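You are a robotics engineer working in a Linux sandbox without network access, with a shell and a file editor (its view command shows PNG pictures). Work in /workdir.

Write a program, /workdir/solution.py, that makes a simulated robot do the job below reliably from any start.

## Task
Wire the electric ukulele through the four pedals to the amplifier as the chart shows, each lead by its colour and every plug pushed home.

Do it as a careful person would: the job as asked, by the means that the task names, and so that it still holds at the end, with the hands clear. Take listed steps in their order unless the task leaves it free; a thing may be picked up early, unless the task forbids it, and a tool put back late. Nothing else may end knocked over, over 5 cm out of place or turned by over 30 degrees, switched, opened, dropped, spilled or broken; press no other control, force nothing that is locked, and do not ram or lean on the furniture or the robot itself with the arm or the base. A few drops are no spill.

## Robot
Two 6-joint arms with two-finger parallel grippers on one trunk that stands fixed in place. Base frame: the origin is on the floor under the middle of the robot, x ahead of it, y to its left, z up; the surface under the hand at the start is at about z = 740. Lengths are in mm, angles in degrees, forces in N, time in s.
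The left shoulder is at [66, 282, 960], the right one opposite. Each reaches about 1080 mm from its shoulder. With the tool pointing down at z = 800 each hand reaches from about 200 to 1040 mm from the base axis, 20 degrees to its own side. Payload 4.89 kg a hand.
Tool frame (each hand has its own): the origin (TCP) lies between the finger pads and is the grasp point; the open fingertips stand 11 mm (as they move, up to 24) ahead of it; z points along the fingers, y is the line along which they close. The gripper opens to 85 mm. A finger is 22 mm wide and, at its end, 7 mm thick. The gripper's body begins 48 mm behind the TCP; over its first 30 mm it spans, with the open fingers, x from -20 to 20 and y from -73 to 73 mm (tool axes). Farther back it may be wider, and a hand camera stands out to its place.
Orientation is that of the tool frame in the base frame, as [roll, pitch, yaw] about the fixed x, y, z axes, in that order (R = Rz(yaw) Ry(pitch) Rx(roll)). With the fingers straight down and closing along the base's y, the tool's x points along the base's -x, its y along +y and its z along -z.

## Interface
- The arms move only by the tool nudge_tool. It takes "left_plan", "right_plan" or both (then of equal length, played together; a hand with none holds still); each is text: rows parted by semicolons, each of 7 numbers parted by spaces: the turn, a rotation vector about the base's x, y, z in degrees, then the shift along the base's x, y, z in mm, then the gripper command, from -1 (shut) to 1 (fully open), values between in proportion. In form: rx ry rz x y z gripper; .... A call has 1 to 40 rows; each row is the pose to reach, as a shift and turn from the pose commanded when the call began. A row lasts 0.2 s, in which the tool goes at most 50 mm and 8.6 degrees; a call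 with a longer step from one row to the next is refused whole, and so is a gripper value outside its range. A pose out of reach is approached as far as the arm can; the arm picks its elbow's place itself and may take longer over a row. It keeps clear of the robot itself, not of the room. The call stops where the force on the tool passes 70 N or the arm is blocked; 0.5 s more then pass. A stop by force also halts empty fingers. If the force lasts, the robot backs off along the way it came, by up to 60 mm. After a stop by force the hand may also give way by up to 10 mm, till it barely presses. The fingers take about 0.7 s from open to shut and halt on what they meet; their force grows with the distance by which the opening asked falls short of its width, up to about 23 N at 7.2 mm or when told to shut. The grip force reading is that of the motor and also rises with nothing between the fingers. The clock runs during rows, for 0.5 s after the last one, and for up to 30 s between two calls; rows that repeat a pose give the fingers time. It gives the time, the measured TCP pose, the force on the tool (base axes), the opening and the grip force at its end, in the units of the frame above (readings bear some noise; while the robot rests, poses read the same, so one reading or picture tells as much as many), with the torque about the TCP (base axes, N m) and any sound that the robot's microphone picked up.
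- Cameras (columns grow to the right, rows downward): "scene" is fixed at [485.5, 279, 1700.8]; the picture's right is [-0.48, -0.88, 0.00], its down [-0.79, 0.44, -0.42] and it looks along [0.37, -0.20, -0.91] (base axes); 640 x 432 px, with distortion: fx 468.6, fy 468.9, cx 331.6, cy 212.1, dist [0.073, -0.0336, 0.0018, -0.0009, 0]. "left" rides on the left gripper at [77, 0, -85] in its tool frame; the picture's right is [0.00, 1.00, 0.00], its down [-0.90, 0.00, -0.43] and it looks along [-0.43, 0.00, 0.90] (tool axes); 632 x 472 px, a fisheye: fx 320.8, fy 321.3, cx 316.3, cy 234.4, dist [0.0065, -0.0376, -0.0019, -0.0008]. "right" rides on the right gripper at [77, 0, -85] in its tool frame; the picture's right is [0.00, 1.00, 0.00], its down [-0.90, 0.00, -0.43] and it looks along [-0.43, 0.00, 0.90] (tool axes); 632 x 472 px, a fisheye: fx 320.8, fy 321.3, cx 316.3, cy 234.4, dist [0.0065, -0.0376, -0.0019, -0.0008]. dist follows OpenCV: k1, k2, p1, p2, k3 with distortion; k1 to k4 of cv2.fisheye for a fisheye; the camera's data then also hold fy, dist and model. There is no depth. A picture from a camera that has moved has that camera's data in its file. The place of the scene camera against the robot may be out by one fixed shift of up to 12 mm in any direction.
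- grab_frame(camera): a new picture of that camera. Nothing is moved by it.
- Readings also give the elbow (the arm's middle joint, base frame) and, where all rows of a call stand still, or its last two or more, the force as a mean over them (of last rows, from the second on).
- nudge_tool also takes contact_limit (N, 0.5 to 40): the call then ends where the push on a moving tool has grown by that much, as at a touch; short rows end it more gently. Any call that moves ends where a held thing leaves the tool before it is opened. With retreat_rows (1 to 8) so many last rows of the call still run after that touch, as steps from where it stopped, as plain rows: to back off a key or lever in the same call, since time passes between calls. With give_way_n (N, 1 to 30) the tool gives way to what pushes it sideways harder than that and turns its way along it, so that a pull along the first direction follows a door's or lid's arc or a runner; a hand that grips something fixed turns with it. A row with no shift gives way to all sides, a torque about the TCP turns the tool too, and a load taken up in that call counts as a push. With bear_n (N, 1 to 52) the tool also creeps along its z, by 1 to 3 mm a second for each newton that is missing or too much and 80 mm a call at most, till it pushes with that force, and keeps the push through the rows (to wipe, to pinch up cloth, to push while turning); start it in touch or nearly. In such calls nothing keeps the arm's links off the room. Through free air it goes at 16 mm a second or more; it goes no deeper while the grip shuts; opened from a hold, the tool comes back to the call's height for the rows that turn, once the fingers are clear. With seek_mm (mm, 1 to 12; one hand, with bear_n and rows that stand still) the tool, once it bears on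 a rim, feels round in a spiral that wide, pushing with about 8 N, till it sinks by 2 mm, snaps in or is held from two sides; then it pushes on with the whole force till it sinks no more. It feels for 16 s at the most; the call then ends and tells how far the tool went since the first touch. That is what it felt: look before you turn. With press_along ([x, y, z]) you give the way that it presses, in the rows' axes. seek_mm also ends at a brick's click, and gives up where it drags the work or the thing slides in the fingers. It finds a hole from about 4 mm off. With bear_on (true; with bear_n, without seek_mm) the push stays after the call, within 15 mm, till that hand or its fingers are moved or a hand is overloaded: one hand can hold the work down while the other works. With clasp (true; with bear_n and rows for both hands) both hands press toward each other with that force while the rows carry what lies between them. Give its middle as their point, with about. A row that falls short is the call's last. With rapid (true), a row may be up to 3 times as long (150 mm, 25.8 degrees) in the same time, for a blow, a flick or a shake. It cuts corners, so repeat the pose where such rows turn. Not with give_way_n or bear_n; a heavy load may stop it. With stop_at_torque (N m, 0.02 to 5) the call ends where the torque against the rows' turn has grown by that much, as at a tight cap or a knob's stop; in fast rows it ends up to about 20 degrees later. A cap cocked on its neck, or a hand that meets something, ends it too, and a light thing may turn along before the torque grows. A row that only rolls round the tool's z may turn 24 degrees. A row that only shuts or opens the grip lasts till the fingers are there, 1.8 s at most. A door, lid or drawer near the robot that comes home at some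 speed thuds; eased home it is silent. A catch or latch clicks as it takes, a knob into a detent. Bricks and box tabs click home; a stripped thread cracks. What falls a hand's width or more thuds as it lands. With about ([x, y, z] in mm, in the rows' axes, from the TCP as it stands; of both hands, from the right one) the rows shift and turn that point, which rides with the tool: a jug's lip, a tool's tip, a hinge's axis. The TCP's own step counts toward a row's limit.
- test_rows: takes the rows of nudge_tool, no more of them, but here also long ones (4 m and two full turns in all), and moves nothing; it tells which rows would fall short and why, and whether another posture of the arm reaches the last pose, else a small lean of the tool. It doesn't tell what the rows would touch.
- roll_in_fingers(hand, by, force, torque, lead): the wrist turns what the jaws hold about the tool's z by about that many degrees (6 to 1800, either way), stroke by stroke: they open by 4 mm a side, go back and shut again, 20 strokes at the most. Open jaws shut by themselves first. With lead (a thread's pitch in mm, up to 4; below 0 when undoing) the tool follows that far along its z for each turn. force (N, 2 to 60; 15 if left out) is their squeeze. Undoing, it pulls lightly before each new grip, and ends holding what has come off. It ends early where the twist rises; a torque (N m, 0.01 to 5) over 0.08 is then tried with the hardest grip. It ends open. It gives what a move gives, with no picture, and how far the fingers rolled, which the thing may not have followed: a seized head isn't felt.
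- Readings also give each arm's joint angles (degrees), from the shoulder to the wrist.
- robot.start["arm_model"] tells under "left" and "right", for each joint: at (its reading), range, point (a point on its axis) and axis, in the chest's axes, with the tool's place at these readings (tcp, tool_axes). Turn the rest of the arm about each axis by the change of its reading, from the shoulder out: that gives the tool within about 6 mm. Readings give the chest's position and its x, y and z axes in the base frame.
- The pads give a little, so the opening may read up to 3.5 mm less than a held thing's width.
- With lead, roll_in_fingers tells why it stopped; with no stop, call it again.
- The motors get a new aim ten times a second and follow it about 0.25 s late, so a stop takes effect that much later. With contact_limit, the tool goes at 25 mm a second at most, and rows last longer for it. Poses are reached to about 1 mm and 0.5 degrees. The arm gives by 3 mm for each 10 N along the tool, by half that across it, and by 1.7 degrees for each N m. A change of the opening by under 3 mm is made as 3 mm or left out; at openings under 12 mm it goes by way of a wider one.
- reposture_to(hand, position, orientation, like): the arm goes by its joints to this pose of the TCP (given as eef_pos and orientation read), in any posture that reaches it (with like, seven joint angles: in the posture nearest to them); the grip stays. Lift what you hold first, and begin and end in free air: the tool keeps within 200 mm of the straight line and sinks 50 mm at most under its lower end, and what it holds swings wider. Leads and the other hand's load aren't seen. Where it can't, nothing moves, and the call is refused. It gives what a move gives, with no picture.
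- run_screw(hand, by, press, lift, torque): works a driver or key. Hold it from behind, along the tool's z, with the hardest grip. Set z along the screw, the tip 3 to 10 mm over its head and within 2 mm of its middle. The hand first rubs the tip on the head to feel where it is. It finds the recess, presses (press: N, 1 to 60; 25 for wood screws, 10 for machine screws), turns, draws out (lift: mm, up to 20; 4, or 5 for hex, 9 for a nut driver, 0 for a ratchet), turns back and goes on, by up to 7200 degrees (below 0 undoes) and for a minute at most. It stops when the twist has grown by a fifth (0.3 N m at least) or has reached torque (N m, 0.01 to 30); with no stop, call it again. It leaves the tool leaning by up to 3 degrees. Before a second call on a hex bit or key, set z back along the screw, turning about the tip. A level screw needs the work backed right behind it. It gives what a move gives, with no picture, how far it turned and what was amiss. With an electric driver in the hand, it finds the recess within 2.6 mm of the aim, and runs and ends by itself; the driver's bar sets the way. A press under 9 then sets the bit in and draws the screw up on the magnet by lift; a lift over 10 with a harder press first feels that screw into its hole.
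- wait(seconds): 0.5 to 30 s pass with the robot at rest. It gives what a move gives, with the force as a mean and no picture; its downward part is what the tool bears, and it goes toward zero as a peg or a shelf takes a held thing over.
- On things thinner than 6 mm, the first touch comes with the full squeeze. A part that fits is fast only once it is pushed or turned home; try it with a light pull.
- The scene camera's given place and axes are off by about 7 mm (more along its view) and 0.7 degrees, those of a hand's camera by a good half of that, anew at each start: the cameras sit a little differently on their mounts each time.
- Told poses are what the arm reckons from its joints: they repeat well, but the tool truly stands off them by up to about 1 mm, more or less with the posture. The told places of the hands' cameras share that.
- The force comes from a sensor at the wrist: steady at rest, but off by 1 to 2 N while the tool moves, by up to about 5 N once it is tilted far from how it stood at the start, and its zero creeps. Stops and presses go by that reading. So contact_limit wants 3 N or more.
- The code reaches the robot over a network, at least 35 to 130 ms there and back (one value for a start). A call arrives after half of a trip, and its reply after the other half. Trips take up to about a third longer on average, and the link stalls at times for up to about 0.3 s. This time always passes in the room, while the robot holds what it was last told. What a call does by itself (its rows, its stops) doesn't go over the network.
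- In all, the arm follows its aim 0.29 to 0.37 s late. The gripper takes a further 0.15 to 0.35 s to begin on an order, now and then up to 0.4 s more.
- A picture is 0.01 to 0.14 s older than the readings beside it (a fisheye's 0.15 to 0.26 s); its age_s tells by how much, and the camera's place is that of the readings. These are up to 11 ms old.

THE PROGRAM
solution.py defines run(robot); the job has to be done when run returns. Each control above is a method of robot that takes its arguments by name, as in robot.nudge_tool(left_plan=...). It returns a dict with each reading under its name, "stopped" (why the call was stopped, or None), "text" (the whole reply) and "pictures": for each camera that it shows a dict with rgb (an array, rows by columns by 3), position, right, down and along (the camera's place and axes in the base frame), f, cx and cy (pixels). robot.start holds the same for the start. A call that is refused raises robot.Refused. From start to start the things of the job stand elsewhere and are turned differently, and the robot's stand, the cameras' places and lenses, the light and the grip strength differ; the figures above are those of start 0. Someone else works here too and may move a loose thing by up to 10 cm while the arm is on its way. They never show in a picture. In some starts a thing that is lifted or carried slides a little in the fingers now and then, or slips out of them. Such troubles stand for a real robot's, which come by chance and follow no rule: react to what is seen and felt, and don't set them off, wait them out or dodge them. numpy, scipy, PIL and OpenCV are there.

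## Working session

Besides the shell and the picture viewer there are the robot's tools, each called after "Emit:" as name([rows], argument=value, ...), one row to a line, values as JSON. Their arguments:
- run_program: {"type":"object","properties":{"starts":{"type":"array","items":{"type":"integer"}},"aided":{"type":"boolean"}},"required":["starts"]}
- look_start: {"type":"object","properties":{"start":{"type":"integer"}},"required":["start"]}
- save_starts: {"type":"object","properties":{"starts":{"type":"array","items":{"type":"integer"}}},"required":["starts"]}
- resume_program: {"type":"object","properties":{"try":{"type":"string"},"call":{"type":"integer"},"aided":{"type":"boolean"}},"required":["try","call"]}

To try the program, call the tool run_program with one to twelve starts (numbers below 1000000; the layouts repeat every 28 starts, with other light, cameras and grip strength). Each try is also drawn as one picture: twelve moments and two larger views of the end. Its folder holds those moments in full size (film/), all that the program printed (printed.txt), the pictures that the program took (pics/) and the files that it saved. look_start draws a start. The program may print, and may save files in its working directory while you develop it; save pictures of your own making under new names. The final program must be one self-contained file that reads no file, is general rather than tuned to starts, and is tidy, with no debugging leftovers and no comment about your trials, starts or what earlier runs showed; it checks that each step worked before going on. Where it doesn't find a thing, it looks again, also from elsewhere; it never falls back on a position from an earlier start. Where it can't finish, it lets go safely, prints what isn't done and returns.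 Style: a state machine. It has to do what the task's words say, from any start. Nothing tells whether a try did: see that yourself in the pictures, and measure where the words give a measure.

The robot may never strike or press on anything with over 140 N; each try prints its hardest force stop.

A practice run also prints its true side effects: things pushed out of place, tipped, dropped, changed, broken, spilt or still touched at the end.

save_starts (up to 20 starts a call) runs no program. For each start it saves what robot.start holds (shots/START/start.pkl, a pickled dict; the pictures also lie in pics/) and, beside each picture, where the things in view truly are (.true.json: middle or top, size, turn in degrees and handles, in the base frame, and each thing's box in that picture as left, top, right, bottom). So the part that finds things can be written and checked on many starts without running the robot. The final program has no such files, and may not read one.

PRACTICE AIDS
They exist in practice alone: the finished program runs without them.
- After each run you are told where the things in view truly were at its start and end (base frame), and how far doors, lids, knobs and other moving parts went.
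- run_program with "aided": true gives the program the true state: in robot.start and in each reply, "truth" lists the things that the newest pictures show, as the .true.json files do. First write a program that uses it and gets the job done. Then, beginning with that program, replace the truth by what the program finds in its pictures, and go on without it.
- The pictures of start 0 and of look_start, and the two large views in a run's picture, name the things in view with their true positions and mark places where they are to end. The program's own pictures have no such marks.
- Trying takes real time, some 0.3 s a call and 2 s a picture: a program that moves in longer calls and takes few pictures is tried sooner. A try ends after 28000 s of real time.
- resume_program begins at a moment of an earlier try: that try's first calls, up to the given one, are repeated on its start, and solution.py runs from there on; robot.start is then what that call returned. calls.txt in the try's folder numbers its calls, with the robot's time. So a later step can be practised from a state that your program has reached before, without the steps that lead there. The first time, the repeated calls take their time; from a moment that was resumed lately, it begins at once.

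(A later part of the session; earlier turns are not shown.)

```bash
cd /workdir; cat src/10_core.py src/20_rig.py
```

```text
"""Wire an electric ukulele through four pedals to an amplifier as a chart shows.

The plugs lie flat and go into sockets that face up.  So one hand lifts a lead by one plug, and the
other takes the plug that then hangs pin down.  The hands change roles, so that both plugs are held
upright, and each hand pushes its plug in until it snaps home.

Lengths are in mm, angles in degrees and forces in N; places are in the base frame unless noted.
"""
import copy
import itertools
from contextlib import suppress
from dataclasses import dataclass, field

import cv2
import numpy as np
from scipy.ndimage import maximum_filter
from scipy.optimize import least_squares
from scipy.spatial.transform import Rotation

X, Y, Z = np.eye(3)
HANDS = ("left", "right")
SIDE = {"left": 1, "right": -1}
OTHER = {"left": "right", "right": "left"}
DOWN = np.diag([-1.0, 1.0, -1.0])

TABLE_Z = 740.0
FULL_OPENING = 85.0
FINGERTIP, FINGER_HALF_WIDTH = 23.5, 11.0


class Setback(Exception):
    """A step did not work out; the state machine decides what to try next."""


# ---------------------------------------------------------------------------------------- geometry

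def unit(v):
    v = np.asarray(v, float)
    return v / (np.linalg.norm(v, axis=-1, keepdims=True) + 1e-12)


def norm(v):
    return np.linalg.norm(v, axis=-1)


def dot(a, b):
    return np.sum(a * b, axis=-1)


def sin(angle):
    return np.sin(np.radians(angle))


def cos(angle):
    return np.cos(np.radians(angle))


def angle_of(y, x):
    return np.degrees(np.arctan2(y, x))


def heading(angle):
    return np.array([cos(angle), sin(angle), 0.0])


def turn(axis, angle):
    return Rotation.from_rotvec(unit(axis) * angle, degrees=True).as_matrix()


def turn_between(a, b):
    """Size of the turn from frame a to frame b."""
    return np.degrees(np.arccos(np.clip((np.sum(a * b, axis=(-1, -2)) - 1) / 2, -1, 1)))


def normal_part(v, axis):
    return unit(v - axis * dot(v, axis)[..., None])


def frame_along(axis, side):
    """The frame with x along an axis and y toward a side."""
    side = normal_part(side, axis)
    return np.stack([axis, side, np.cross(axis, side)], -1)


@dataclass
class Pose:
    """A place and a frame; either may be a whole stack of them."""
    p: np.ndarray
    R: np.ndarray

    def __getitem__(self, i):
        return Pose(self.p[i], self.R[i])

    def shifted(self, by):
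        return Pose(self.p + by, self.R)

    def backed(self, distance):
        return self.shifted(-distance * self.R[..., 2])

    def out(self, local):
        return self.p + self.R @ local

    def into(self, point):
        return (point - self.p) @ self.R

    @staticmethod
    def stack(poses):
        return Pose(np.array([a.p for a in poses]), np.array([a.R for a in poses]))

    @staticmethod
    def joined(stacks):
        return Pose(np.concatenate([a.p for a in stacks]), np.concatenate([a.R for a in stacks]))


def straight(starts, goals, step=8.0):
    """Equally many poses along the straight way from each start to its goal, without the start."""
    sizes = [max(norm(b.p - a.p) / step, turn_between(a.R, b.R) / 2.5) for a, b in zip(starts, goals)]
    count = int(max(sizes)) + 1
    s = np.arange(1, count + 1)[:, None] / count
    spins = [Rotation.from_matrix(b.R @ a.R.T).as_rotvec() for a, b in zip(starts, goals)]
    return [Pose(a.p + s * (b.p - a.p), Rotation.from_rotvec(s * spin).as_matrix() @ a.R)
            for a, b, spin in zip(starts, goals, spins)]


def leaning(azimuth, lean):
    """The frame of a tool that points down and leans its wrist and camera toward an azimuth."""
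    return turn(Z, azimuth - 180) @ turn(Y, -lean) @ DOWN


@dataclass
class Box:
    pose: Pose
    half: np.ndarray

    @staticmethod
    def standing(middle, yaw, size, foot):
        return Box(Pose(np.array([middle[0], middle[1], foot + size[2] / 2]), turn(Z, yaw)), np.array(size) / 2)

    def distance(self, points):
        d = np.abs(self.pose.into(points)) - self.half
        return norm(np.maximum(d, 0)) + np.minimum(d.max(axis=-1), 0)


# -------------------------------------------------------------------------------------------- arms

def gripper_balls(opening):
    """Balls (x, y, z, radius) that cover the gripper, in the tool frame; the finger pads come first."""
    half = opening / 2
    tip = FINGERTIP - 12.5 * (opening / FULL_OPENING) ** 3
    pads = [(x, s * (half + 3.5), tip - z, 3.6) for s in (-1, 1) for x in (-7.5, 0, 7.5) for z in (3.6, 11, 19, 27)]
    rest = [(0, 0, -68, 24), (0, 0, -105, 42), (0, 0, -140, 42), (0, 0, -185, 45),
            (83, 0, -98, 22), (55, 0, -110, 12), (-42, 0, -88, 22)]
    for s in (-1, 1):
        rest += [(0, s * (half + 7), tip - 36, 12), (0, s * (half + 10), tip - 52, 17),
                 (0, s * (0.5 * half + 34), -48, 19), (0, s * (48 + 0.2 * half), -66, 19), (0, s * 25, -72, 24)]
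    return np.array(pads + rest, float)


PAD_BALLS = 24


class Arm:
    """Closed-form kinematics of one arm with its elbow up; the left arm mirrors the right one."""

    def __init__(self, start, hand):
        model = start["arm_model"][hand]
        self.used = [i for i, axis in enumerate(model["axis"]) if np.any(axis)]
        point, axis = (np.array(model[k], float)[self.used] for k in ("point", "axis"))
        self.limits = np.array(model["range"], float)[self.used]
        self.base = np.array(start["chest position"]) + point[0]
        self.mirror = np.array([1.0, -SIDE[hand], 1.0])
        self.upper = norm(np.cross(point[2] - point[1], axis[1]))
        self.fore = norm(np.cross(point[3] - point[2], axis[1]))
        self.offset = abs((point[5] - point[0]) @ axis[1])
        self.wrist = abs((point[5] - point[4]) @ axis[4])
        self.length = abs((model["tcp"] - point[4]) @ axis[5])

    @staticmethod
    def _plane(q0):
        zero = np.zeros_like(q0)
        return np.stack([cos(q0), sin(q0), zero], -1), np.stack([-sin(q0), cos(q0), zero], -1)

    def joints(self, pose):
        """Joint angles for a pose, and the angle left to the nearest limit or singular posture."""
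        x, z = pose.R[..., 0] * self.mirror, pose.R[..., 2] * self.mirror
        centre = (pose.p - self.base) * self.mirror - self.length * z
        radius = np.maximum(norm(centre[..., :2]), self.offset)
        q0 = angle_of(centre[..., 1], centre[..., 0]) - np.degrees(np.arcsin(self.offset / radius))
        ahead, across = self._plane(q0)
        link = unit(np.cross(across, z))
        end = centre + self.wrist * link
        u, v = dot(end, ahead), end[..., 2]
        bend = (u * u + v * v - self.upper ** 2 - self.fore ** 2) / (2 * self.upper * self.fore)
        q2 = np.degrees(np.arccos(np.clip(bend, -1, 1)))
        q1 = angle_of(u, v) - angle_of(self.fore * sin(q2), self.upper + self.fore * cos(q2))
        q3 = (q1 + q2 + angle_of(-link[..., 2], -dot(link, ahead)) + 77) % 360 - 77
        q4 = np.degrees(np.arccos(np.clip(dot(z, across), -1, 1)))
        q5 = angle_of(dot(np.cross(link, x), z), dot(link, x))
        q = np.stack([q0, q1, q2, q3, q4, q5], -1)
        spare = np.minimum(q - self.limits[:, 0], self.limits[:, 1] - q).min(axis=-1)
        return q, np.minimum.reduce([spare - 2, q2 - 14, q4 - 18, 162 - q4])

    def _chain(self, q):
        q0, q1, q2, q3, q4, q5 = (q[..., i] for i in range(6))
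        ahead, across = self._plane(q0)

        def lean(angle):
            return ahead * sin(angle)[..., None] + Z * cos(angle)[..., None]

        elbow = self.upper * lean(q1)
        end = elbow + self.fore * lean(q1 + q2)
        link = -lean(90 - (q3 - q1 - q2))
        z = across * cos(q4)[..., None] + np.cross(link, across) * sin(q4)[..., None]
        x = link * cos(q5)[..., None] + np.cross(z, link) * sin(q5)[..., None]
        return elbow, end, across, link, x, z

    def pose(self, q):
        _, end, across, link, x, z = self._chain(q)
        p = end + self.offset * across - self.wrist * link + self.length * z
        x, z = x * self.mirror, z * self.mirror
        return Pose(self.base + p * self.mirror, np.stack([x, np.cross(z, x), z], -1))

    def swing(self, a, b):
        """Poses from a to b, without a, with every joint turning evenly."""
        start, end = self.joints(a)[0], self.joints(b)[0]
        count = int(np.abs(end - start).dot([14, 14, 9, 5, 4, 3]) / 9) + 1
        return self.pose(start + np.arange(1, count + 1)[:, None] / count * (end - start))

    def balls(self, pose, opening):
        """Centres and radii of balls that cover gripper, wrist and forearm."""
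        elbow, end, across, link, _, z = self._chain(self.joints(pose)[0])
        corner = end + self.offset * across
        centre = corner - self.wrist * link
        links = [centre - 15 * z, (centre + corner) / 2, corner + 15 * link, (corner + end) / 2, end - 10 * across]
        links += [end + s * (elbow - end) for s in (0.2, 0.4, 0.6, 0.8, 1.0)]
        gripper = gripper_balls(opening)
        held = pose.p[..., None, :] + gripper[:, :3] @ np.swapaxes(pose.R, -1, -2)
        centres = np.concatenate([held, self.base + np.stack(links, -2) * self.mirror], -2)
        return centres, np.r_[gripper[:, 3], np.full(len(links), 52.0)]


# ----------------------------------------------------------------------------------------- cameras

class View:
    """One picture of a hand camera, with that camera's mounting error taken out."""

    def __init__(self, picture, hand, tool, opening, mount, gain):
        self.hand, self.tool, self.opening = hand, tool, opening
        left, _, right = np.linalg.svd(np.array([picture["right"], picture["down"], picture["along"]], float).T)
        self.told = Pose(np.array(picture["position"], float), left @ right)
        self.focal = np.array([picture["f"], picture.get("fy", picture["f"])])
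        self.centre = np.array([picture["cx"], picture["cy"]])
        self.dist = np.array(picture["dist"], float)
        self.raw = np.asarray(picture["rgb"])
        self.remount(mount)
        self.rebalance(gain)

    def remount(self, mount):
        self.eye = Pose(self.told.out(mount[:3]), self.told.R @ Rotation.from_rotvec(mount[3:], degrees=True).as_matrix())

    def rebalance(self, gain):
        self.rgb = (self.raw * gain).astype(np.float32)

    def table_gain(self, middle):
        """The gain of each colour that makes the table round a point read 100."""
        table = self.sample(self.raw, patch(np.r_[middle[:2], TABLE_Z], 110, 5))
        return 100 / np.maximum(np.median(table, axis=(0, 1)), 10)

    def in_tool_frame(self):
        view = copy.copy(self)
        view.eye = Pose(self.tool.into(self.eye.p), self.tool.R.T @ self.eye.R)
        return view

    def project(self, points):
        local = self.eye.into(points)
        radius = norm(local[..., :2]) + 1e-9
        angle = np.minimum(np.arctan2(radius, local[..., 2]), 1.4)
        bent = angle * (1 + sum(k * angle ** (2 * i + 2) for i, k in enumerate(self.dist)))
        return self.centre + self.focal * local[..., :2] * (bent / radius)[..., None]

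    def ray(self, pixels):
        flat = (np.asarray(pixels, float) - self.centre) / self.focal
        bent = angle = norm(flat)
        for _ in range(12):
            angle = np.minimum(bent / (1 + sum(k * angle ** (2 * i + 2) for i, k in enumerate(self.dist))), 1.4)
        local = np.concatenate([unit(flat) * np.sin(angle)[..., None], np.cos(angle)[..., None]], -1)
        return local @ self.eye.R.T

    def at_height(self, pixels, z):
        ray = self.ray(pixels)
        return self.eye.p + ray * ((z - self.eye.p[2]) / np.minimum(ray[..., 2], -1e-3))[..., None]

    def sample(self, image, points):
        """Values of an image of this view's size at a two-dimensional array of points."""
        pixels = self.project(points).astype(np.float32)
        return cv2.remap(image, pixels[..., 0], pixels[..., 1], cv2.INTER_LINEAR)


# ------------------------------------------------------------------------------------------ motion

STIFFNESS = 3.0  # N for each mm that a tool is held back


class Rig:
    """The two arms: their readings, their commanded poses and the calls that move them."""

    def __init__(self, robot):
        self.robot = robot
        self.reading = robot.start
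        self.arms = {hand: Arm(robot.start, hand) for hand in HANDS}
        self.aim = {hand: self.measured(hand) for hand in HANDS}
        self.asked = {hand: min(self.opening(hand), FULL_OPENING) for hand in HANDS}
        self.mount = {hand: np.zeros(6) for hand in HANDS}
        self.gain = {hand: np.ones(3) for hand in HANDS}

    def measured(self, hand):
        frame = Rotation.from_euler("xyz", self.reading[hand + "_orientation"], degrees=True).as_matrix()
        return Pose(np.array(self.reading[hand + "_eef_pos"], float), frame)

    def opening(self, hand):
        return self.reading[hand + "_opening"]

    def force(self, hand):
        return np.array(self.reading[hand + "_contact_force"], float)

    def heard(self, sound):
        return sound in str(self.reading.get("heard"))

    def look(self, hand):
        picture = self.robot.grab_frame(camera=hand)["pictures"][hand]
        return View(picture, hand, self.measured(hand), self.opening(hand), self.mount[hand], self.gain[hand])

    def call(self, rows, **options):
        """Plays each hand's poses as the rows of one call; tells why it was stopped, or None."""
        for hand, poses in rows.items():
            start = self.aim[hand]
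            turns = Rotation.from_matrix(poses.R @ start.R.T).as_rotvec(degrees=True)
            grips = np.full((len(turns), 1), 2 * self.asked[hand] / FULL_OPENING - 1)
            table = np.hstack([turns, poses.p - start.p, grips])
            options[hand + "_plan"] = "; ".join(" ".join(f"{v:.3f}" for v in row) for row in table)
        self.reading = self.robot.nudge_tool(**options)
        stopped = self.reading["stopped"]
        for hand, poses in rows.items():
            self.aim[hand] = self.measured(hand) if stopped else poses[-1]
        return stopped

    def stay(self, hand, count, **options):
        return self.call({hand: Pose.stack([self.aim[hand]] * count)}, **options)

    def wait(self, seconds):
        self.reading = self.robot.wait(seconds=seconds)

    def grip(self, hand, opening):
        if abs(opening - self.asked[hand]) > 1:
            self.asked[hand] = opening
            self.stay(hand, 4)

    def follow(self, paths, pace=40.0, guard=None):
        """Follows finely sampled paths in step, at pace mm a row; with guard it ends at a push of that many N."""
        ways = {hand: Pose.joined([Pose.stack([self.aim[hand]]), path]) for hand, path in paths.items()}
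        steps = np.max([np.maximum(norm(np.diff(way.p, axis=0)) / pace, turn_between(way.R[1:], way.R[:-1]) / 7.5)
                        for way in ways.values()], axis=0)
        rows, load = [], 0.0
        for i, step in enumerate(steps):
            if load + step > 1 and i:
                rows.append(i)
                load = 0.0
            load += step
        rows += [len(steps)] * 3
        options = {"contact_limit": guard} if guard else {}
        while rows:
            turned = np.any([turn_between(way.R[rows], self.aim[hand].R) > 150 for hand, way in ways.items()], axis=0)
            count = min(40, np.argmax(turned) if turned.any() else len(rows))
            stopped = self.call({hand: way[rows[:count]] for hand, way in ways.items()}, **options)
            if stopped:
                return stopped
            rows = rows[count:]
        self.aim.update({hand: self.measured(hand) for hand in paths})
        return None

    def line(self, hand, goal, pace=30.0, guard=None):
        return self.follow({hand: straight([self.aim[hand]], [goal], min(pace, 8.0))[0]}, pace, guard)

    def reach(self, hand, goal, pace, guard=None):
        """Goes straight to a pose, and then makes up for what is missing."""
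        stopped = self.line(hand, goal, pace, guard)
        if not stopped and norm(self.aim[hand].p - goal.p) > 0.8:
            return self.line(hand, goal, pace, guard)
        return stopped

    def ease(self, hand):
        """Takes the push off a hand that bears down."""
        push = self.force(hand)[2]
        if push > 6:
            self.line(hand, self.aim[hand].shifted(push / STIFFNESS * Z), pace=3)
```

```bash
cd /workdir; cat src/60_job.py
```

```text
# ----------------------------------------------------------------------------------------- the job

GRASP = Plug(np.array([4.0, 0.0, 16.5]), np.array([cos(50), 0.0, sin(50)]))  # a well-held plug, tool frame
HANG_Z, HANG_DROP, HANG_OFFSET = 970.0, 335.0, 55.0
TAKE_AZIMUTH = 140.0
NARROW, WIDE = 28.0, 44.0
PINCH_SPOTS = ((0, 0), (0, -4), (0, 4), (32, 0), (32, -8), (32, 8))  # along and beside a lying plug
SURVEY_SHIFTS = np.array([(0, 0, 0), (-35, 45, 25), (25, -45, -15)], float)
TRIES_IN_A_ROW, SETBACKS_ALLOWED, COLLISIONS_ALLOWED = 3, 30, 2


@dataclass
class Socket:
    device: str
    point: np.ndarray
    filled: bool = False
    proud: float = 0.0  # by how much its plug was last seen to stand out
    reseated: bool = False

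    def plug(self, depth=PIN_LENGTH):
        """A plug whose pin is that deep in this socket, or above it where the depth is below zero."""
        return Plug(self.point + (BARREL_HALF + PIN_LENGTH - depth) * Z, -Z)


@dataclass
class Lead:
    """A lead and its two sockets, by the hand that serves each."""
    colour: str
    sockets: dict
    lies_at: float  # its y on the table, infinite where that is not known
    put_off: int = 0
    bad_pinches: list = field(default_factory=list)

    @property
    def wired(self):
        return all(socket.filled for socket in self.sockets.values())

    @property
    def stuck(self):
        """Whether it is plugged into a loose device alone, which a pull on the plug would lift."""
        return [socket.device in LOOSE for socket in self.sockets.values() if socket.filled] == [True]

    def screens(self, other):
        """How much this lead, once wired, would arch between the robot and the place where another lies."""
        right, left = sorted(socket.point[1] for socket in self.sockets.values())
        return ramp(min(other.lies_at - right, left - other.lies_at), -50, 20)


@dataclass
class Pinch:
    """A way to pick up a lying plug: where the fingertips go, and the width that they will hold."""
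    merit: float
    hand: str
    pose: Pose
    plug: Plug
    spot: np.ndarray
    width: float


class Job:
    """The state machine: each state is a method that does one step and returns the next state.

    survey -> choose -> decide -> (find -> pick_up | take | dangle | insert | unplug) -> decide ...
    and, once every lead is wired, choose -> inspect (-> reseat -> inspect) -> finish.
    A step that fails raises a Setback.
    """

    def __init__(self, robot):
        self.rig = Rig(robot)
        self.plan = Planner(self.rig)
        self.leads, self.lead, self.pinch = [], None, None
        self.station = None  # where a free plug hangs to be taken
        self.held = dict.fromkeys(HANDS)  # each hand's plug, in its tool frame
        self.ready = dict.fromkeys(HANDS, False)  # whether it is held fit to be pushed in
        self.failures = (Setback, robot.Refused)
        self.setbacks, self.failed, self.streak = 0, None, 0

    def run(self):
        state = self.survey
        while state:
            try:
                state = state()
            except self.failures as setback:
                print(f"{state.__name__}: {setback}")
                state = self.recover(state)

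    def recover(self, state):
        """Has a failed step tried again; after repeated failures the lead is put down for later."""
        self.setbacks += 1
        self.streak = self.streak + 1 if state == self.failed else 1
        self.failed = state
        if state == self.survey:
            return self.survey if self.setbacks < len(SURVEY_SHIFTS) else self.finish
        if self.setbacks > SETBACKS_ALLOWED or self.plan.collisions > COLLISIONS_ALLOWED or state == self.inspect:
            return self.finish
        if state == self.pick_up:
            self.lead.bad_pinches.append(self.pinch.spot)
        return self.decide if self.streak < TRIES_IN_A_ROW else self.put_off

    # -- looking

    def views_from(self, hand, poses):
        return (self.rig.look(hand) for _ in self.plan.visit(hand, poses))

    @staticmethod
    def search(views, find):
        """Takes one more picture after another until find succeeds on those so far."""
        seen, failure = [], Setback("there is no place to look from")
        for view in views:
            seen.append(view)
            try:
                return find(seen)
            except Setback as setback:
                failure = setback
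        raise failure

    def make_room(self, hand):
        self.plan.travel(OTHER[hand], HOME[OTHER[hand]])

    def survey(self):
        """Finds the devices' sockets and reads from the chart which lead joins which."""
        rig, plan, shift = self.rig, self.plan, SURVEY_SHIFTS[self.setbacks]
        overviews, chart_views = [], []
        for hand in HANDS:
            self.make_room(hand)
            plan.travel(hand, Pose(shift + [760, SIDE[hand] * 130, 1020], DOWN))
            view = rig.look(hand)
            rig.gain[hand] = view.table_gain([860, SIDE[hand] * 90])
            view.rebalance(rig.gain[hand])
            overviews.append(view)
            chart_views += self.views_from(hand, [Pose(shift + [720, SIDE[hand] * 100, 1020], leaning(180, 55))])
        inputs, outputs = self.measure_pedals(overviews, shift)
        for view in chart_views:
            view.remount(rig.mount[view.hand])
        rows, plan.solid["chart"] = read_chart(chart_views)
        middle = np.mean(list(inputs.values()) + list(outputs.values()), axis=0)
        outputs[UKULELE] = self.locate(UKULELE, "left", middle + 330 * Y)
        inputs[AMPLIFIER] = self.locate(AMPLIFIER, "right", middle - 330 * Y)
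        self.station = np.array([min(middle[0] + 115, 860), 0, HANG_Z])
        for source, colour, sink in rows:
            ends = [Socket(source, outputs[source]), Socket(sink, inputs[sink])]
            ends.sort(key=lambda end: -end.point[1])
            seen = [plug.centre[1] for view in overviews for plug in self.lying(view, colour)]
            self.leads.append(Lead(colour, dict(zip(HANDS, ends)), np.mean(seen) if seen else np.inf))
        return self.choose

    def measure_pedals(self, overviews, shift):
        """The pedals' IN and OUT sockets; seen from many sides, they also tell how the cameras are mounted."""
        points = {(colour, i): point for colour in PEDALS for i, point in enumerate(find_pedal(overviews, colour))}
        middle = np.mean(list(points.values()), axis=0) + shift / 2
        views = list(overviews)
        for hand in HANDS[::-1]:
            side = SIDE[hand]
            stances = ((180, 0), (180 + side * 70, 0), (180 + side * 35, 25), (180, 35), (side * 125, 35), (side * 110, 0))
            self.make_room(hand)
            views += self.views_from(hand, [facing(middle + side * 60 * Y, leaning(*stance), 230) for stance in stances])
        sightings = []
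        for view, (key, point) in itertools.product(views, points.items()):
            if norm(view.eye.p - point) < 380 and unit(view.eye.p - point)[2] > 0.55:
                marks = [mark for mark, _ in socket_marks(view, point, 10) if face_tint(view, mark, key[0]) > 0.3]
                sightings += [(view, key, view.project(mark)) for mark in marks[:1]]
        points = adjust_cameras(self.rig, sightings, points)
        inputs, outputs = {}, {}
        for colour in PEDALS:
            left, right = points[colour, 0], points[colour, 1]
            inputs[colour], outputs[colour] = sorted((left, right), key=lambda point: word_width(views, point))
            yaw = angle_of(right[0] - left[0], left[1] - right[1])
            self.plan.solid[colour] = Box.standing((left + right) / 2 - 29 * heading(yaw), yaw, PEDAL_SIZE, TABLE_Z)
        return inputs, outputs

    def locate(self, device, hand, near):
        """The socket of the ukulele or the amplifier, which stand loose; notes the room that they take."""
        outward = SIDE[hand] * Y
        poses = [facing(near + shift, leaning(azimuth, 0), 300) for shift, azimuth in (
            (0, 180), (70 * X, 160), (120 * outward, 200), (-70 * X, 180), (-100 * outward, 180))]
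        point, self.plan.solid[device] = self.search(self.views_from(hand, poses),
                                                     lambda views: LOOSE[device](views[-1], near))
        return point

    # -- deciding

    def choose(self):
        """Takes on the lead that will be least in the way of the others; one that has been put off waits."""
        waiting = [lead for lead in self.leads if not lead.wired and not lead.stuck]
        if not waiting:
            return self.inspect
        self.lead = min(waiting, key=lambda lead: (
            lead.put_off, sum(lead.screens(other) for other in waiting if other is not lead)))
        self.failed = None
        return self.decide

    def decide(self):
        """Picks the step that follows from what is held and what is plugged in."""
        for hand in HANDS:
            self.ready[hand] &= self.holds(hand, 2 * BARREL_RADIUS)
            if self.held[hand] and self.rig.opening(hand) < 2:
                dbg('LOST', hand)
                self.let_go(hand, NARROW)
        holders = [hand for hand in HANDS if self.held[hand]]
        seated = [hand for hand in HANDS if self.lead.sockets[hand].filled]
        if self.lead.wired or self.lead.stuck and not self.ready[OTHER[seated[0]]]:
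            self.put_down()
            return self.choose
        if seated:
            return self.insert if self.ready[OTHER[seated[0]]] else self.unplug
        if len(holders) == 2:
            for hand in filter(self.plan.is_low, HANDS):
                self.lift(hand, self.plan.way_up(hand, self.rig.aim[hand]))
            return self.insert if all(self.ready.values()) else self.dangle
        return self.take if holders else self.find

    def put_off(self):
        """Lays a troublesome lead down, to begin it anew later."""
        self.lead.put_off += 1
        self.put_down()
        return self.choose

    # -- holding

    def holds(self, hand, width):
        return abs(self.rig.opening(hand) - width) < 2.5

    def close_on(self, hand, plug, width=2 * BARREL_RADIUS):
        """Shuts the fingers on a plug, which they bring into their middle."""
        held = plug.into(self.rig.measured(hand))
        self.rig.grip(hand, 0)
        dbg('closed', hand, self.rig.opening(hand), held.centre.round(1), held.axis.round(3))
        if not self.holds(hand, width):
            self.let_go(hand, NARROW)
            raise Setback(f"the {hand} hand has missed the {self.lead.colour} plug")
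        self.held[hand] = Plug(held.centre * [1, 0, 1], unit(held.axis * [1, 0, 1]))

    def let_go(self, hand, opening):
        self.held[hand], self.ready[hand] = None, False
        self.rig.grip(hand, opening)
        self.plan.back_off(hand)

    def lift(self, hand, path):
        """Lifts a held plug along a path; lets go of it again where a cable turns out to be caught in the fingers."""
        if not self.plan.feel(hand, path):
            self.let_go(hand, WIDE)
            raise Setback(f"the {hand} hand could not lift the {self.lead.colour} plug")

    def put_down(self):
        """Lets go of whatever is held, the last plug just above the table behind the pedals."""
        holders = sorted((hand for hand in HANDS if self.held[hand]), key=lambda hand: self.rig.aim[hand].p[2])
        for hand in holders:
            if hand == holders[-1]:
                y = np.clip(self.lead.sockets[hand].point[1], -200, 200)
                self.make_room(hand)
                next(self.plan.visit(hand, [Pose(np.array([self.station[0] + 40, y + aside, z]), DOWN)
                                            for z in (800, 860) for aside in (0, -70, 70, -140, 140)]), None)
            self.let_go(hand, WIDE)

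    def upright(self, hand, centre, azimuth=None):
        """The pose in which a hand holds its plug pin down at a point."""
        held = self.held[hand] if self.ready[hand] else GRASP
        return holding(held, Plug(centre, -Z), SIDE[hand] * TAKE_AZIMUTH if azimuth is None else azimuth)

    def aloft(self, hand):
        """The pose from which the other plug of the held lead hangs at the station."""
        R = turn(Z, -SIDE[hand] * 35) @ turn(X, SIDE[hand] * 150) @ leaning(180, 90)
        held = self.held[hand]
        return Pose(self.station + HANG_DROP * Z - R @ (held.centre - HANG_OFFSET * held.axis), R)

    def midway(self, hand, spread):
        """A pose halfway between upright and aloft, where the hands pass each other."""
        way = straight([self.upright(hand, self.station)], [self.aloft(hand)])[0]
        return Pose(self.station + [-30, SIDE[hand] * spread, 190], way.R[len(way.R) // 2])

    # -- picking a lead up

    def lying(self, view, colour, around=None, reach=330):
        """The plugs of a colour that a picture shows on the table, behind the pedals unless told where."""
        if around is None:
            around = np.array([self.station[0] + 20, view.eye.p[1]])
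        view.rebalance(view.table_gain([self.station[0] + 30, np.clip(view.eye.p[1], -150, 150)]))
        return find_lying(view, colour, around, reach, self.plan.hidden)

    def pinches(self, view, plug, hands):
        """The ways in which the hands can pinch a lying plug from above, by its barrel or by its pin."""
        others = [other for lead in self.leads if not lead.wired
                  for other in self.lying(view, lead.colour, plug.centre, 60) if norm(other.centre - plug.centre) > 8]
        foot = np.r_[plug.centre[:2], max(plug.centre[2] - BARREL_RADIUS, TABLE_Z) + 2]
        for along, aside in PINCH_SPOTS:
            spot = foot + along * normal_part(plug.axis, Z) + aside * np.cross(Z, plug.axis)
            drawback = along / 5 + abs(aside) / 3 + 40 * clutter(view, plug, along, aside, NARROW)
            drawback += 30 * ramp(room_among(others, spot, plug.axis, NARROW), 3, -2)
            drawback += 20 * sum(norm(spot - place) < 15 for place in self.lead.bad_pinches)
            for hand, lean in itertools.product(hands, (0, -12, 12, 24, 36)):
                R = leaning(angle_of(plug.axis[1], plug.axis[0]), lean)
                pose = Pose(spot - FINGERTIP * R[:, 2] + FINGER_HALF_WIDTH * sin(abs(lean)) * Z, R)
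                firm, soft = self.plan.room_above(hand, pose, NARROW, HOME[OTHER[hand]])
                if firm > 4:
                    merit = min(firm, 15) + min(soft, 10) / 2 + SIDE[hand] * spot[1] / 50 - abs(lean) / 4 - drawback
                    yield Pinch(merit, hand, pose, plug, spot, 2 * (PIN_RADIUS if along else BARREL_RADIUS))

    def best(self, pinches):
        if not pinches:
            raise Setback(f"no {self.lead.colour} plug is seen where a hand can take it")
        dbg('pinch', *[(b.hand, round(b.merit, 1), b.plug.centre.round(1), b.width, (b.pose.p - b.plug.centre).round(1)) for b in [max(pinches, key=lambda pinch: pinch.merit)]][0])
        return max(pinches, key=lambda pinch: pinch.merit)
< truncated lines 303-357 >
...    for share in (1, 0.6, 0.3, 0):
            high = goal.shifted(share * (np.clip(start.p[1], -300, 300) - goal.p[1]) * Y)
            low = high.shifted(min(max(start.p[2], 1060) - high.p[2], 0) * Z)
            turning = self.rig.arms[hand].swing(up[-1], low)
            rest = Pose.joined(straight([low], [high]) + straight([high], [goal]))
            if self.plan.gap(hand, Pose.joined([turning, rest]), cables=False) > 0:
                self.lift(hand, Pose.joined([up, turning]))
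                return self.plan.go({hand: rest}, pace=15)
        raise Setback(f"the {hand} hand cannot lift the lead")

    def view_at_rest(self, hand):
        """A picture taken once the hanging plug has stopped swinging."""
        view = self.rig.look(hand)
        for _ in range(12):
            self.rig.wait(2.8)
            before, view = view, self.rig.look(hand)
            if not stirred(before, view):
                break
        return view

    def approach_hanging(self, hand, plug):
        """Brings a hand up to a hanging plug, not from where its cable curves to; gives the side that it comes from."""
        def drawback(azimuth):
            return 170 * max(0, plug.axis @ heading(azimuth) - 0.1) + abs(abs(azimuth) - TAKE_AZIMUTH) / 10

        plan = self.plan
        for azimuth in sorted(SIDE[hand] * np.arange(60, 221, 20), key=drawback):
            grasp = holding(GRASP, plug, azimuth)
            plan.cables["hanging"] = Box(Pose(plug.centre - 80 * plug.axis, frame_along(plug.axis, X)), np.array([125, 10, 10]))
            path = plan.route(hand, grasp.backed(60))
            del plan.cables["hanging"]
            if path is not None and plan.gap(hand, straight([path[-1]], [grasp])[0], cables=False) > 0:
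                plan.go({hand: path}, pace=25)
                dbg('azimuth', azimuth, len(path.p))
                return azimuth
        raise Setback(f"the {hand} hand cannot get to the hanging {self.lead.colour} plug")

    def spot_hanging(self, hand):
        """The hanging plug, and the pictures from several sides in which a hand has found it."""
        poses = [facing(self.station, leaning(SIDE[hand] * azimuth, lean), 230)
                 for azimuth, lean in ((90, 35), (140, 35), (115, 50), (165, 25))]
        self.plan.travel(hand, poses[0])
        first = self.view_at_rest(hand)
        if self.rig.opening(OTHER[hand]) < 2:
            raise Setback(f"the {self.lead.colour} lead has slipped from the {OTHER[hand]} hand")
        return self.search(self.views_from(hand, poses[1:]), lambda later: (
            find_hanging([first] + later, self.lead.colour, self.station), [first] + later))

    def take(self):
        """Lets the free plug hang from one hand and takes it with the other, ready to be pushed in."""
        rig, colour = self.rig, self.lead.colour
        hand = "right" if self.held["left"] else "left"
        self.raise_lead(OTHER[hand])
        rig.grip(hand, WIDE)
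        rough, views = self.spot_hanging(hand)
        azimuth = self.approach_hanging(hand, rough)
        views.append(rig.look(hand))
        plug = PlugFit(views, colour).refine(rough, COARSE + FINE)
        dbg('moved', (plug.tip - rough.tip).round(1), plug.centre.round(1), plug.axis.round(3))
        if norm(plug.centre - rough.centre) > 6:
            raise Setback(f"the {colour} plug does not hang still")
        rig.reach(hand, holding(GRASP, plug, azimuth), pace=12)
        self.close_on(hand, PlugFit(views + [rig.look(hand)], colour).refine(plug, FINE))
        self.ready[hand] = True
        return self.decide

    def dangle(self):
        """Lets go of a plug that is not held well, so that it hangs from the other hand."""
        hand = "right" if self.ready["left"] else "left"
        holder = OTHER[hand]
        last = {hand: self.upright(hand, self.station + 25 * heading(SIDE[hand] * TAKE_AZIMUTH) + 30 * Z),
                holder: self.aloft(holder)}
        self.plan.carry([{h: self.midway(h, spread) for h in HANDS}, last] for spread in (95, 120))
        self.let_go(hand, WIDE)
        return self.decide

    # -- plugging in

    def approach_azimuth(self, hand, socket):
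        """The side on which the wrist has most room while the hand pushes a plug into a socket."""
        scores = {}
        for azimuth in SIDE[hand] * np.arange(110, 211, 10):
            seated = self.upright(hand, socket.plug().centre, azimuth)
            firm, soft = self.plan.room_above(hand, seated, NARROW, WITHDRAWN[OTHER[hand]])
            scores[azimuth] = 3 * min(firm, 10) + min(soft, 8) - abs(abs(azimuth) - 155) / 10
        return max(scores, key=scores.get)

    def over(self, hand, socket, height, azimuth):
        """The pose in which the tip of the hand's plug is at a height above a socket."""
        return self.upright(hand, socket.plug(-height).centre, azimuth)

    def bring_pair(self, hand, socket, azimuth):
        """Brings one plug low over its socket while the other hand keeps the cable slack; gives a picture on the way."""
        other = OTHER[hand]
        aside = socket.point + SIDE[other] * 170 * Y + 40 * X
        aside[2] = max(end.point[2] for end in self.lead.sockets.values())
        stages = [{h: self.upright(h, self.station + [0, SIDE[h] * 85, 50]) for h in HANDS}]
        top = max(HANDS, key=lambda h: self.rig.aim[h].p[2])
        if self.rig.aim[top].p[2] > HANG_Z + 250:
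            stages.insert(0, {**stages[0], top: self.midway(top, 100)})
        beside = [self.upright(other, aside + 175 * Z, SIDE[other] * turned) for turned in (140, 120, 160)]
        self.plan.carry(stages + [{hand: self.over(hand, socket, 130, azimuth), other: pose}] for pose in beside)
        view = self.rig.look(hand)
        self.plan.carry([[{hand: self.over(hand, socket, 20, azimuth), other: self.rig.aim[other].shifted(-40 * Z)}]])
        return view

    def bring_last(self, hand, socket, azimuth):
        """Brings a lead's second plug low over its socket; gives a picture on the way."""
        self.plan.carry([[{**self.rig.aim, hand: self.over(hand, socket, 70, azimuth)}]])
        view = self.rig.look(hand)
        self.rig.line(hand, self.over(hand, socket, 20, azimuth))
        return view

    def relocate(self, hand, socket):
        """Finds a loose device's socket anew, with the hand that holds the plug for it."""
        def views():
            azimuth = self.approach_azimuth(hand, socket)
            for turned, shift in ((0, 0), (-30, 30 * Z), (30, -SIDE[hand] * 60 * Y), (0, [-50, 0, 20])):
                pose = self.over(hand, socket, 110, azimuth + turned).shifted(70 * heading(azimuth + turned) + shift)
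                stages = [{**self.rig.aim, hand: pose}]
                if self.plan.in_step(stages)[1] >= 0:
                    self.plan.carry([stages])
                    yield self.rig.look(hand)

        point, self.plan.solid[socket.device] = self.search(views(), lambda seen: LOOSE[socket.device](seen[-1], socket.point))
        dbg('relocated', (point - socket.point).round(1))
        socket.point = point

    def depth(self, hand, socket):
        return socket.point[2] - self.held[hand].out_of(self.rig.measured(hand)).tip[2]

    def enter(self, hand, socket, azimuth):
        """Feels for the hole with the pin and pushes; tells whether the plug has snapped home at once."""
        rig = self.rig
        for offset in (0, 6, -6):
            start = self.over(hand, socket, 5, azimuth).shifted(offset * heading(azimuth))
            rig.reach(hand, start, pace=5, guard=8)
            rig.stay(hand, 4, bear_n=24, seek_mm=4, press_along=[0, 0, -1])
            snapped, depth = rig.heard("snap"), self.depth(hand, socket)
            dbg('PUSHED', self.lead.colour, hand, azimuth, offset, 'depth', depth.round(1), rig.reading.get("heard"), rig.force(hand), [v for k, v in rig.reading.items() if 'first touch' in k])
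            if snapped or depth > 7:
                rig.ease(hand)
                return snapped
            rig.line(hand, start.shifted(12 * Z), pace=5)
            if not self.holds(hand, 2 * BARREL_RADIUS):
                break
        raise Setback(f"the {self.lead.colour} plug does not find its socket")

    def grasp_standing(self, hand, plug, azimuth):
        """Takes a square hold of a plug that stands in a socket."""
        self.rig.grip(hand, NARROW)
        self.rig.reach(hand, holding(GRASP, plug, azimuth), pace=5, guard=12)
        self.close_on(hand, plug)
        self.ready[hand] = True

    def press_home(self, hand, socket, azimuth, depth):
        """Takes a new hold of a plug that is part of the way in and pushes, until it snaps or goes no further."""
        rig = self.rig
        for _ in range(3):
            try:
                self.grasp_standing(hand, socket.plug(min(depth, PIN_LENGTH)), azimuth)
            except Setback:
                return
            before = self.depth(hand, socket)
            rig.line(hand, rig.aim[hand].shifted((before - PIN_LENGTH - 16) * Z), pace=1.5, guard=26)
            snapped, depth = rig.heard("snap"), self.depth(hand, socket)
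            dbg('PRESSED', before.round(1), depth.round(1), snapped, rig.force(hand))
            rig.ease(hand)
            if snapped or before > PIN_LENGTH - 3 and depth - before < 1.5:
                return

    def withdraw(self, hand, socket):
        """Leaves a plug in its socket, and notes the room that it and its cable take."""
        plan, key = self.plan, (self.lead.colour, hand)
        socket.filled = True
        self.let_go(hand, NARROW)
        plan.solid[key] = Box.standing(socket.point, 0, (14, 14, 42), socket.point[2])
        plan.travel(hand, HOME[hand])
        plan.cables[key] = Box.standing(socket.point - SIDE[hand] * 20 * Y, 0, (30, 60, 75), socket.point[2])

    def insert(self):
        """Pushes one plug home; a pedal's socket comes before that of a device that stands loose."""
        sockets = self.lead.sockets
        hand = min((hand for hand in HANDS if not sockets[hand].filled), key=lambda hand: sockets[hand].device in LOOSE)
        socket = sockets[hand]
        if socket.device in LOOSE:
            self.relocate(hand, socket)
        azimuth = self.approach_azimuth(hand, socket)
        bring = self.bring_pair if self.held[OTHER[hand]] else self.bring_last
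        views = [bring(hand, socket, azimuth), self.rig.look(hand)]
        if not self.holds(hand, 2 * BARREL_RADIUS):
            raise Setback(f"the {self.lead.colour} plug has slipped in the {hand} hand")
        self.held[hand] = find_held(views, self.lead.colour, self.held[hand])
        marks = socket_marks(views[-1], socket.point, 6)
        dbg('marks', [((mark - socket.point).round(1), round(score, 2)) for mark, score in marks])
        if marks and marks[0][1] > 0.7:
            socket.point = marks[0][0]
        elif socket.device in LOOSE and not marks:
            raise Setback(f"the socket for the {self.lead.colour} plug is no longer where it was")
        if not self.enter(hand, socket, azimuth):
            self.press_home(hand, socket, azimuth, self.depth(hand, socket))
        self.withdraw(hand, socket)
        return self.decide

    def approach_standing(self, hand, socket):
        """Brings an empty hand up to the plug in a socket; gives the side from which it comes."""
        for boxes in (self.plan.solid, self.plan.cables):
            boxes.pop((self.lead.colour, hand), None)
        self.plan.travel(OTHER[hand], WITHDRAWN[OTHER[hand]])
        self.rig.grip(hand, NARROW)
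        azimuth = self.approach_azimuth(hand, socket)
        near = holding(GRASP, socket.plug(), azimuth).backed(50)
        self.plan.travel(hand, near.shifted([-30, 0, 90]))
        self.rig.line(hand, near, pace=15)
        return azimuth

    def unplug(self):
        """Pulls out a plug whose mate has got away, so that the lead can hang from it again."""
        hand = "left" if self.lead.sockets["left"].filled else "right"
        socket = self.lead.sockets[hand]
        self.put_down()
        azimuth = self.approach_standing(hand, socket)
        socket.filled = False
        self.grasp_standing(hand, socket.plug(), azimuth)
        stopped = self.rig.line(hand, self.rig.aim[hand].shifted(40 * Z), pace=3)
        dbg('PULLED', stopped, self.rig.opening(hand), self.rig.force(hand))
        if stopped or not self.holds(hand, 2 * BARREL_RADIUS):
            self.withdraw(hand, socket)
            raise Setback(f"the {self.lead.colour} plug does not come out")
        return self.decide

    # -- ending

    def inspect(self):
        """Looks over all plugs from the front; one that has come out or stands proud is seen to."""
        views = []
        points = sorted((socket.point for lead in self.leads for socket in lead.sockets.values()), key=lambda p: -p[1])
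        for hand, row in zip(HANDS, (points, points[::-1])):
            self.make_room(hand)
            self.rig.grip(hand, FULL_OPENING)
            views += self.views_from(hand, [facing(np.mean(row[i:i + 3], axis=0), leaning(azimuth, 30), 300)
                                            for i in (0, 3) for azimuth in (180, SIDE[hand] * 145)])
        for lead in self.leads:
            for socket in lead.sockets.values():
                socket.proud = stand_out(views, lead.colour, socket.plug(), socket.point) if socket.filled else 0
                if socket.proud > PIN_LENGTH:
                    self.lead, socket.filled = lead, False
                    return self.decide
        return self.reseat if any(self.doubtful()) else self.finish

    def doubtful(self):
        return ((lead, hand, socket) for lead in self.leads for hand, socket in lead.sockets.items()
                if socket.proud > 1.2 and not socket.reseated)

    def reseat(self):
        """Pushes once more on each plug that seems to stand proud."""
        for self.lead, hand, socket in self.doubtful():
            socket.reseated = True
            azimuth = self.approach_standing(hand, socket)
            self.press_home(hand, socket, azimuth, PIN_LENGTH - socket.proud)
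            self.withdraw(hand, socket)
        return self.inspect

    def finish(self):
        """Empties and clears the hands, and tells what is not done."""
        with suppress(*self.failures):
            self.put_down()
        for hand in HANDS:
            with suppress(*self.failures):
                self.rig.grip(hand, FULL_OPENING)
                self.plan.travel(hand, HOME[hand])
        undone = [lead.colour for lead in self.leads
                  if not lead.wired or any(socket.proud > 3 for socket in lead.sockets.values())]
        if not self.leads:
            print("Not done: the devices and the chart were not made out, so nothing is wired.")
        elif undone:
            print("Not done: these leads are not home at both ends:", ", ".join(undone))
        else:
            print("All leads are wired.")
        return None


def run(robot):
    Job(robot).run()
```

```bash
cd /workdir; sed -n 298,360p src/60_job.py; cat src/50_plan.py
```

```text
    def best(self, pinches):
        if not pinches:
            raise Setback(f"no {self.lead.colour} plug is seen where a hand can take it")
        dbg('pinch', *[(b.hand, round(b.merit, 1), b.plug.centre.round(1), b.width, (b.pose.p - b.plug.centre).round(1)) for b in [max(pinches, key=lambda pinch: pinch.merit)]][0])
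        return max(pinches, key=lambda pinch: pinch.merit)

    def overviews(self):
        """Pictures of the table behind the pedals, by the nearer hand first and then from ever other places."""
        hands = HANDS if self.lead.lies_at > 0 else HANDS[::-1]
        for x, y, azimuth, lean in ((20, 130, 180, 15), (90, 60, 120, 0), (-10, 280, 200, 0)):
            for hand in hands:
                self.make_room(hand)
                self.rig.grip(hand, FULL_OPENING)
                middle = np.array([self.station[0] + x, SIDE[hand] * y, TABLE_Z])
                yield from self.views_from(hand, [facing(middle, leaning(SIDE[hand] * azimuth, lean), 330)])
            hands = hands[::-1]

    def find(self):
        """Looks for the lead's plugs on the table and settles how to pick one up."""
        pinches = []
        for count, view in enumerate(self.overviews(), 1):
            for plug in self.lying(view, self.lead.colour):
                pinches += self.pinches(view, plug, HANDS)
            if pinches and (self.best(pinches).merit > 15 or count >= 2 + 2 * self.lead.put_off):
                break
        self.pinch = self.best(pinches)
        return self.pick_up

    def pick_up(self):
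        """Looks at the chosen plug from near by, pinches it and lifts it off the table."""
        rig, hand, place = self.rig, self.pinch.hand, self.pinch.plug.centre

        def best_in_sight(views):
            plugs = self.lying(views[-1], self.lead.colour, place, 70)
            return self.best([pinch for plug in plugs for pinch in self.pinches(views[-1], plug, [hand])])

        self.make_room(hand)
        rig.grip(hand, NARROW)
        poses = [self.pinch.pose.shifted(110 * Z)]
        poses += [facing(place, leaning(azimuth, lean), 240) for azimuth, lean in ((180, -25), (115, 0), (245, 0))]
        self.pinch = pinch = self.search(self.views_from(hand, poses), best_in_sight)
        self.plan.travel(hand, pinch.pose.shifted(110 * Z))
        stopped = rig.line(hand, pinch.pose.shifted(20 * Z), guard=12) or rig.line(hand, pinch.pose, pace=5, guard=8)
        if stopped and norm(rig.aim[hand].p - pinch.pose.p) > 5:
            self.let_go(hand, NARROW)
            raise Setback(f"something is in the way of the {hand} hand's fingers")
        self.close_on(hand, pinch.plug, pinch.width)
        self.raise_lead(hand)
        return self.decide

    # -- getting both plugs upright into the hands

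    def raise_lead(self, hand):
        """Lifts the held plug, first straight up, until the other one hangs at the station."""
        start, goal = self.rig.aim[hand], self.aloft(hand)
        if norm(start.p - goal.p) < 10:
            return
        self.make_room(hand)
        up = self.plan.way_up(hand, start)
        for share in (1, 0.6, 0.3, 0):
            high = goal.shifted(share * (np.clip(start.p[1], -300, 300) - goal.p[1]) * Y)
            low = high.shifted(min(max(start.p[2], 1060) - high.p[2], 0) * Z)
            turning = self.rig.arms[hand].swing(up[-1], low)
# ---------------------------------------------------------------------------------------- planning

OUT_OF_REACH = -1000.0
CLEAR_Z = 1000.0  # a tool this high is clear of the wired cables
ESCAPES = ((-60, 0, 40), (70, 0, 0), (0, 70, 20), (0, -70, 20))
HOME = {hand: Pose(np.array([600.0, SIDE[hand] * 400, 1080]), DOWN) for hand in HANDS}
WITHDRAWN = {hand: HOME[hand].shifted(-200 * X) for hand in HANDS}


def facing(target, R, distance):
    """The tool pose with frame R whose camera has the target a little above its picture's middle."""
    return Pose(target - R @ (np.array([77, 0, -85]) + distance * unit([-0.25, 0, 0.97])), R)


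class Planner:
    """Knows what is in the way, and moves the arms round it."""

    def __init__(self, rig):
        self.rig = rig
        self.solid = {"table": Box.standing((1000, 0), 0, (820, 2000, 40), TABLE_Z - 40)}
        self.cables = {}
        self.collisions = 0

    def hidden(self, eye, points):
        """Which of the points an eye cannot see for the chart, a pedal or the amplifier."""
        sight = points[:, None] + np.linspace(0.02, 0.8, 40)[:, None] * (eye - points)[:, None]
        return np.any([self.solid[name].distance(sight).min(axis=-1) < 6
                       for name in PEDALS + (AMPLIFIER, "chart")], axis=0)

    def clearance(self, hand, poses, opening=None, pads=True, cables=True, beside=None):
        """For each of a stack of poses, the gap to the nearest thing, or OUT_OF_REACH."""
        rig, other = self.rig, OTHER[hand]
        centres, radii = rig.arms[hand].balls(poses, rig.opening(hand) if opening is None else opening)
        if not pads:
            centres, radii = centres[:, PAD_BALLS:], radii[PAD_BALLS:]
        boxes = list(self.solid.values()) + (list(self.cables.values()) if cables else [])
        gaps = [(box.distance(centres) - radii).min(axis=-1) for box in boxes]
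        others, other_radii = rig.arms[other].balls(beside or rig.aim[other], rig.opening(other))
        between = norm(centres[:, :, None] - others[..., None, :, :]) - radii[:, None] - other_radii
        gaps.append(between.min(axis=(1, 2)) - 10)
        least_spare = min(0, rig.arms[hand].joints(rig.aim[hand])[1] - 1)
        return np.where(rig.arms[hand].joints(poses)[1] > least_spare, np.min(gaps, axis=0), OUT_OF_REACH)

    def gap(self, hand, path, opening=None, **options):
        """The least clearance along a path, which the joints must be able to follow without a jump."""
        joints = self.rig.arms[hand].joints(path)[0]
        smooth = np.abs(np.diff(joints, axis=0)).max(initial=0) < 25
        return self.clearance(hand, path, opening, **options).min() if smooth else OUT_OF_REACH

    def room_above(self, hand, pose, opening, beside):
        """The clearance on the last of the way straight down to a pose: from firm things, and from the cables too."""
        way = straight([pose.shifted(130 * Z)], [pose], 12)[0]
        return [self.gap(hand, way, opening, pads=False, cables=cables, beside=beside) for cables in (False, True)]

    def within_reach(self, hand, path):
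        """The first part of a path, as far as the arm can follow it with ease."""
        easy = self.rig.arms[hand].joints(path)[1] > 3
        return path[:max(1, np.argmin(np.r_[easy, False]))]

    def route(self, hand, goal):
        """A free way for an empty hand: the direct one if there is, else one over higher or nearer poses."""
        arm, start = self.rig.arms[hand], self.rig.aim[hand]
        ends = self.clearance(hand, Pose.stack([start, goal]))
        if ends[1] < 0:
            return None
        away = np.array([-60, SIDE[hand] * 60, 60])
        exits, entries = ([pose.shifted(60 * Z), pose.backed(70), pose.shifted(away), pose.shifted(2 * away)]
                          for pose in (start, goal))
        options = [[]] + [[via] for via in exits + entries + [HOME[hand]]]
        options += [[a, b] for a, b in zip(exits, entries)] + [[a, HOME[hand], b] for a in exits for b in entries]
        for vias in options:
            stops = [start] + vias + [goal]
            if (arm.joints(Pose.stack(stops[1:]))[1] > 0).all():
                path = Pose.joined([arm.swing(a, b) for a, b in zip(stops, stops[1:])])
                needed = np.minimum(ends[0] - 3 + 0.2 * norm(path.p - start.p), ends[1] - 3 + 0.2 * norm(path.p - goal.p))
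                if (self.clearance(hand, path) > np.minimum(needed, 20)).all():
                    return path
        return None

    def go(self, paths, pace=40.0):
        stopped = self.rig.follow(paths, pace)
        if stopped:
            self.collisions += "force" in stopped or "blocked" in stopped
            raise Setback(stopped)

    def feel(self, hand, path):
        """Follows a path gently and tells whether it got through; a hand that is held back returns nearly all the way."""
        stopped = self.rig.follow({hand: path}, guard=15)
        if stopped:
            now = self.rig.aim[hand]
            dbg('CAUGHT', hand, path.p[0].round(), now.p.round(), self.rig.force(hand))
            back = path[np.argmin(norm(path.p - now.p) + turn_between(path.R, now.R))::-1]
            self.go({hand: back[:max(1, len(back.p) - 2)]}, pace=12)
        return not stopped

    def is_low(self, hand):
        return self.rig.aim[hand].p[2] < CLEAR_Z - 50

    def way_up(self, hand, pose):
        return self.within_reach(hand, straight([pose], [pose.shifted(max(CLEAR_Z - pose.p[2], 0) * Z)])[0])

    def back_off(self, hand):
        """Draws an open hand back and up from among the cables; where one catches on it, it slips out sideways."""
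        start = self.rig.aim[hand]
        behind = self.within_reach(hand, straight([start], [start.backed(80)])[0])
        if self.feel(hand, Pose.joined([behind, self.way_up(hand, behind[-1])])):
            return
        for escape in ESCAPES:
            aside = behind[len(behind.p) // 2].shifted(escape)
            path = Pose.joined(straight([self.rig.aim[hand]], [aside]) + [self.way_up(hand, aside)])
            if self.gap(hand, path, pads=False, cables=False) > 0 and self.feel(hand, path):
                return
        raise Setback(f"the {hand} hand is caught on a cable")

    def travel(self, hand, goal):
        if norm(goal.p - self.rig.aim[hand].p) + turn_between(goal.R, self.rig.aim[hand].R) < 4:
            return
        path = self.route(hand, goal)
        if path is None:
            raise Setback(f"the {hand} hand has no free way")
        self.go({hand: path})

    def visit(self, hand, poses):
        """Takes a hand to one after another of those poses that it can get to, and yields at each."""
        for pose in poses:
            if self.route(hand, pose) is not None:
                self.travel(hand, pose)
                yield pose

    def in_step(self, stages):
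        """Straight paths for both hands through stages, each a pose for every hand, and their least clearance."""
        stages = [self.rig.aim] + stages
        legs = [straight([a[hand] for hand in HANDS], [b[hand] for hand in HANDS]) for a, b in zip(stages, stages[1:])]
        paths = {hand: Pose.joined([leg[i] for leg in legs]) for i, hand in enumerate(HANDS)}
        return paths, min(self.gap(hand, paths[hand], beside=paths[OTHER[hand]], cables=False, pads=False)
                          for hand in HANDS)

    def carry(self, choices, pace=25.0):
        """Moves both hands in step by the first roomy enough of several series of stages."""
        plans = []
        for stages in choices:
            plans.append(self.in_step(stages))
            if plans[-1][1] > 12:
                break
        paths, gap = max(plans, key=lambda plan: plan[1])
        if gap < 0:
            raise Setback("the hands have no free way together")
        self.go(paths, pace)
```

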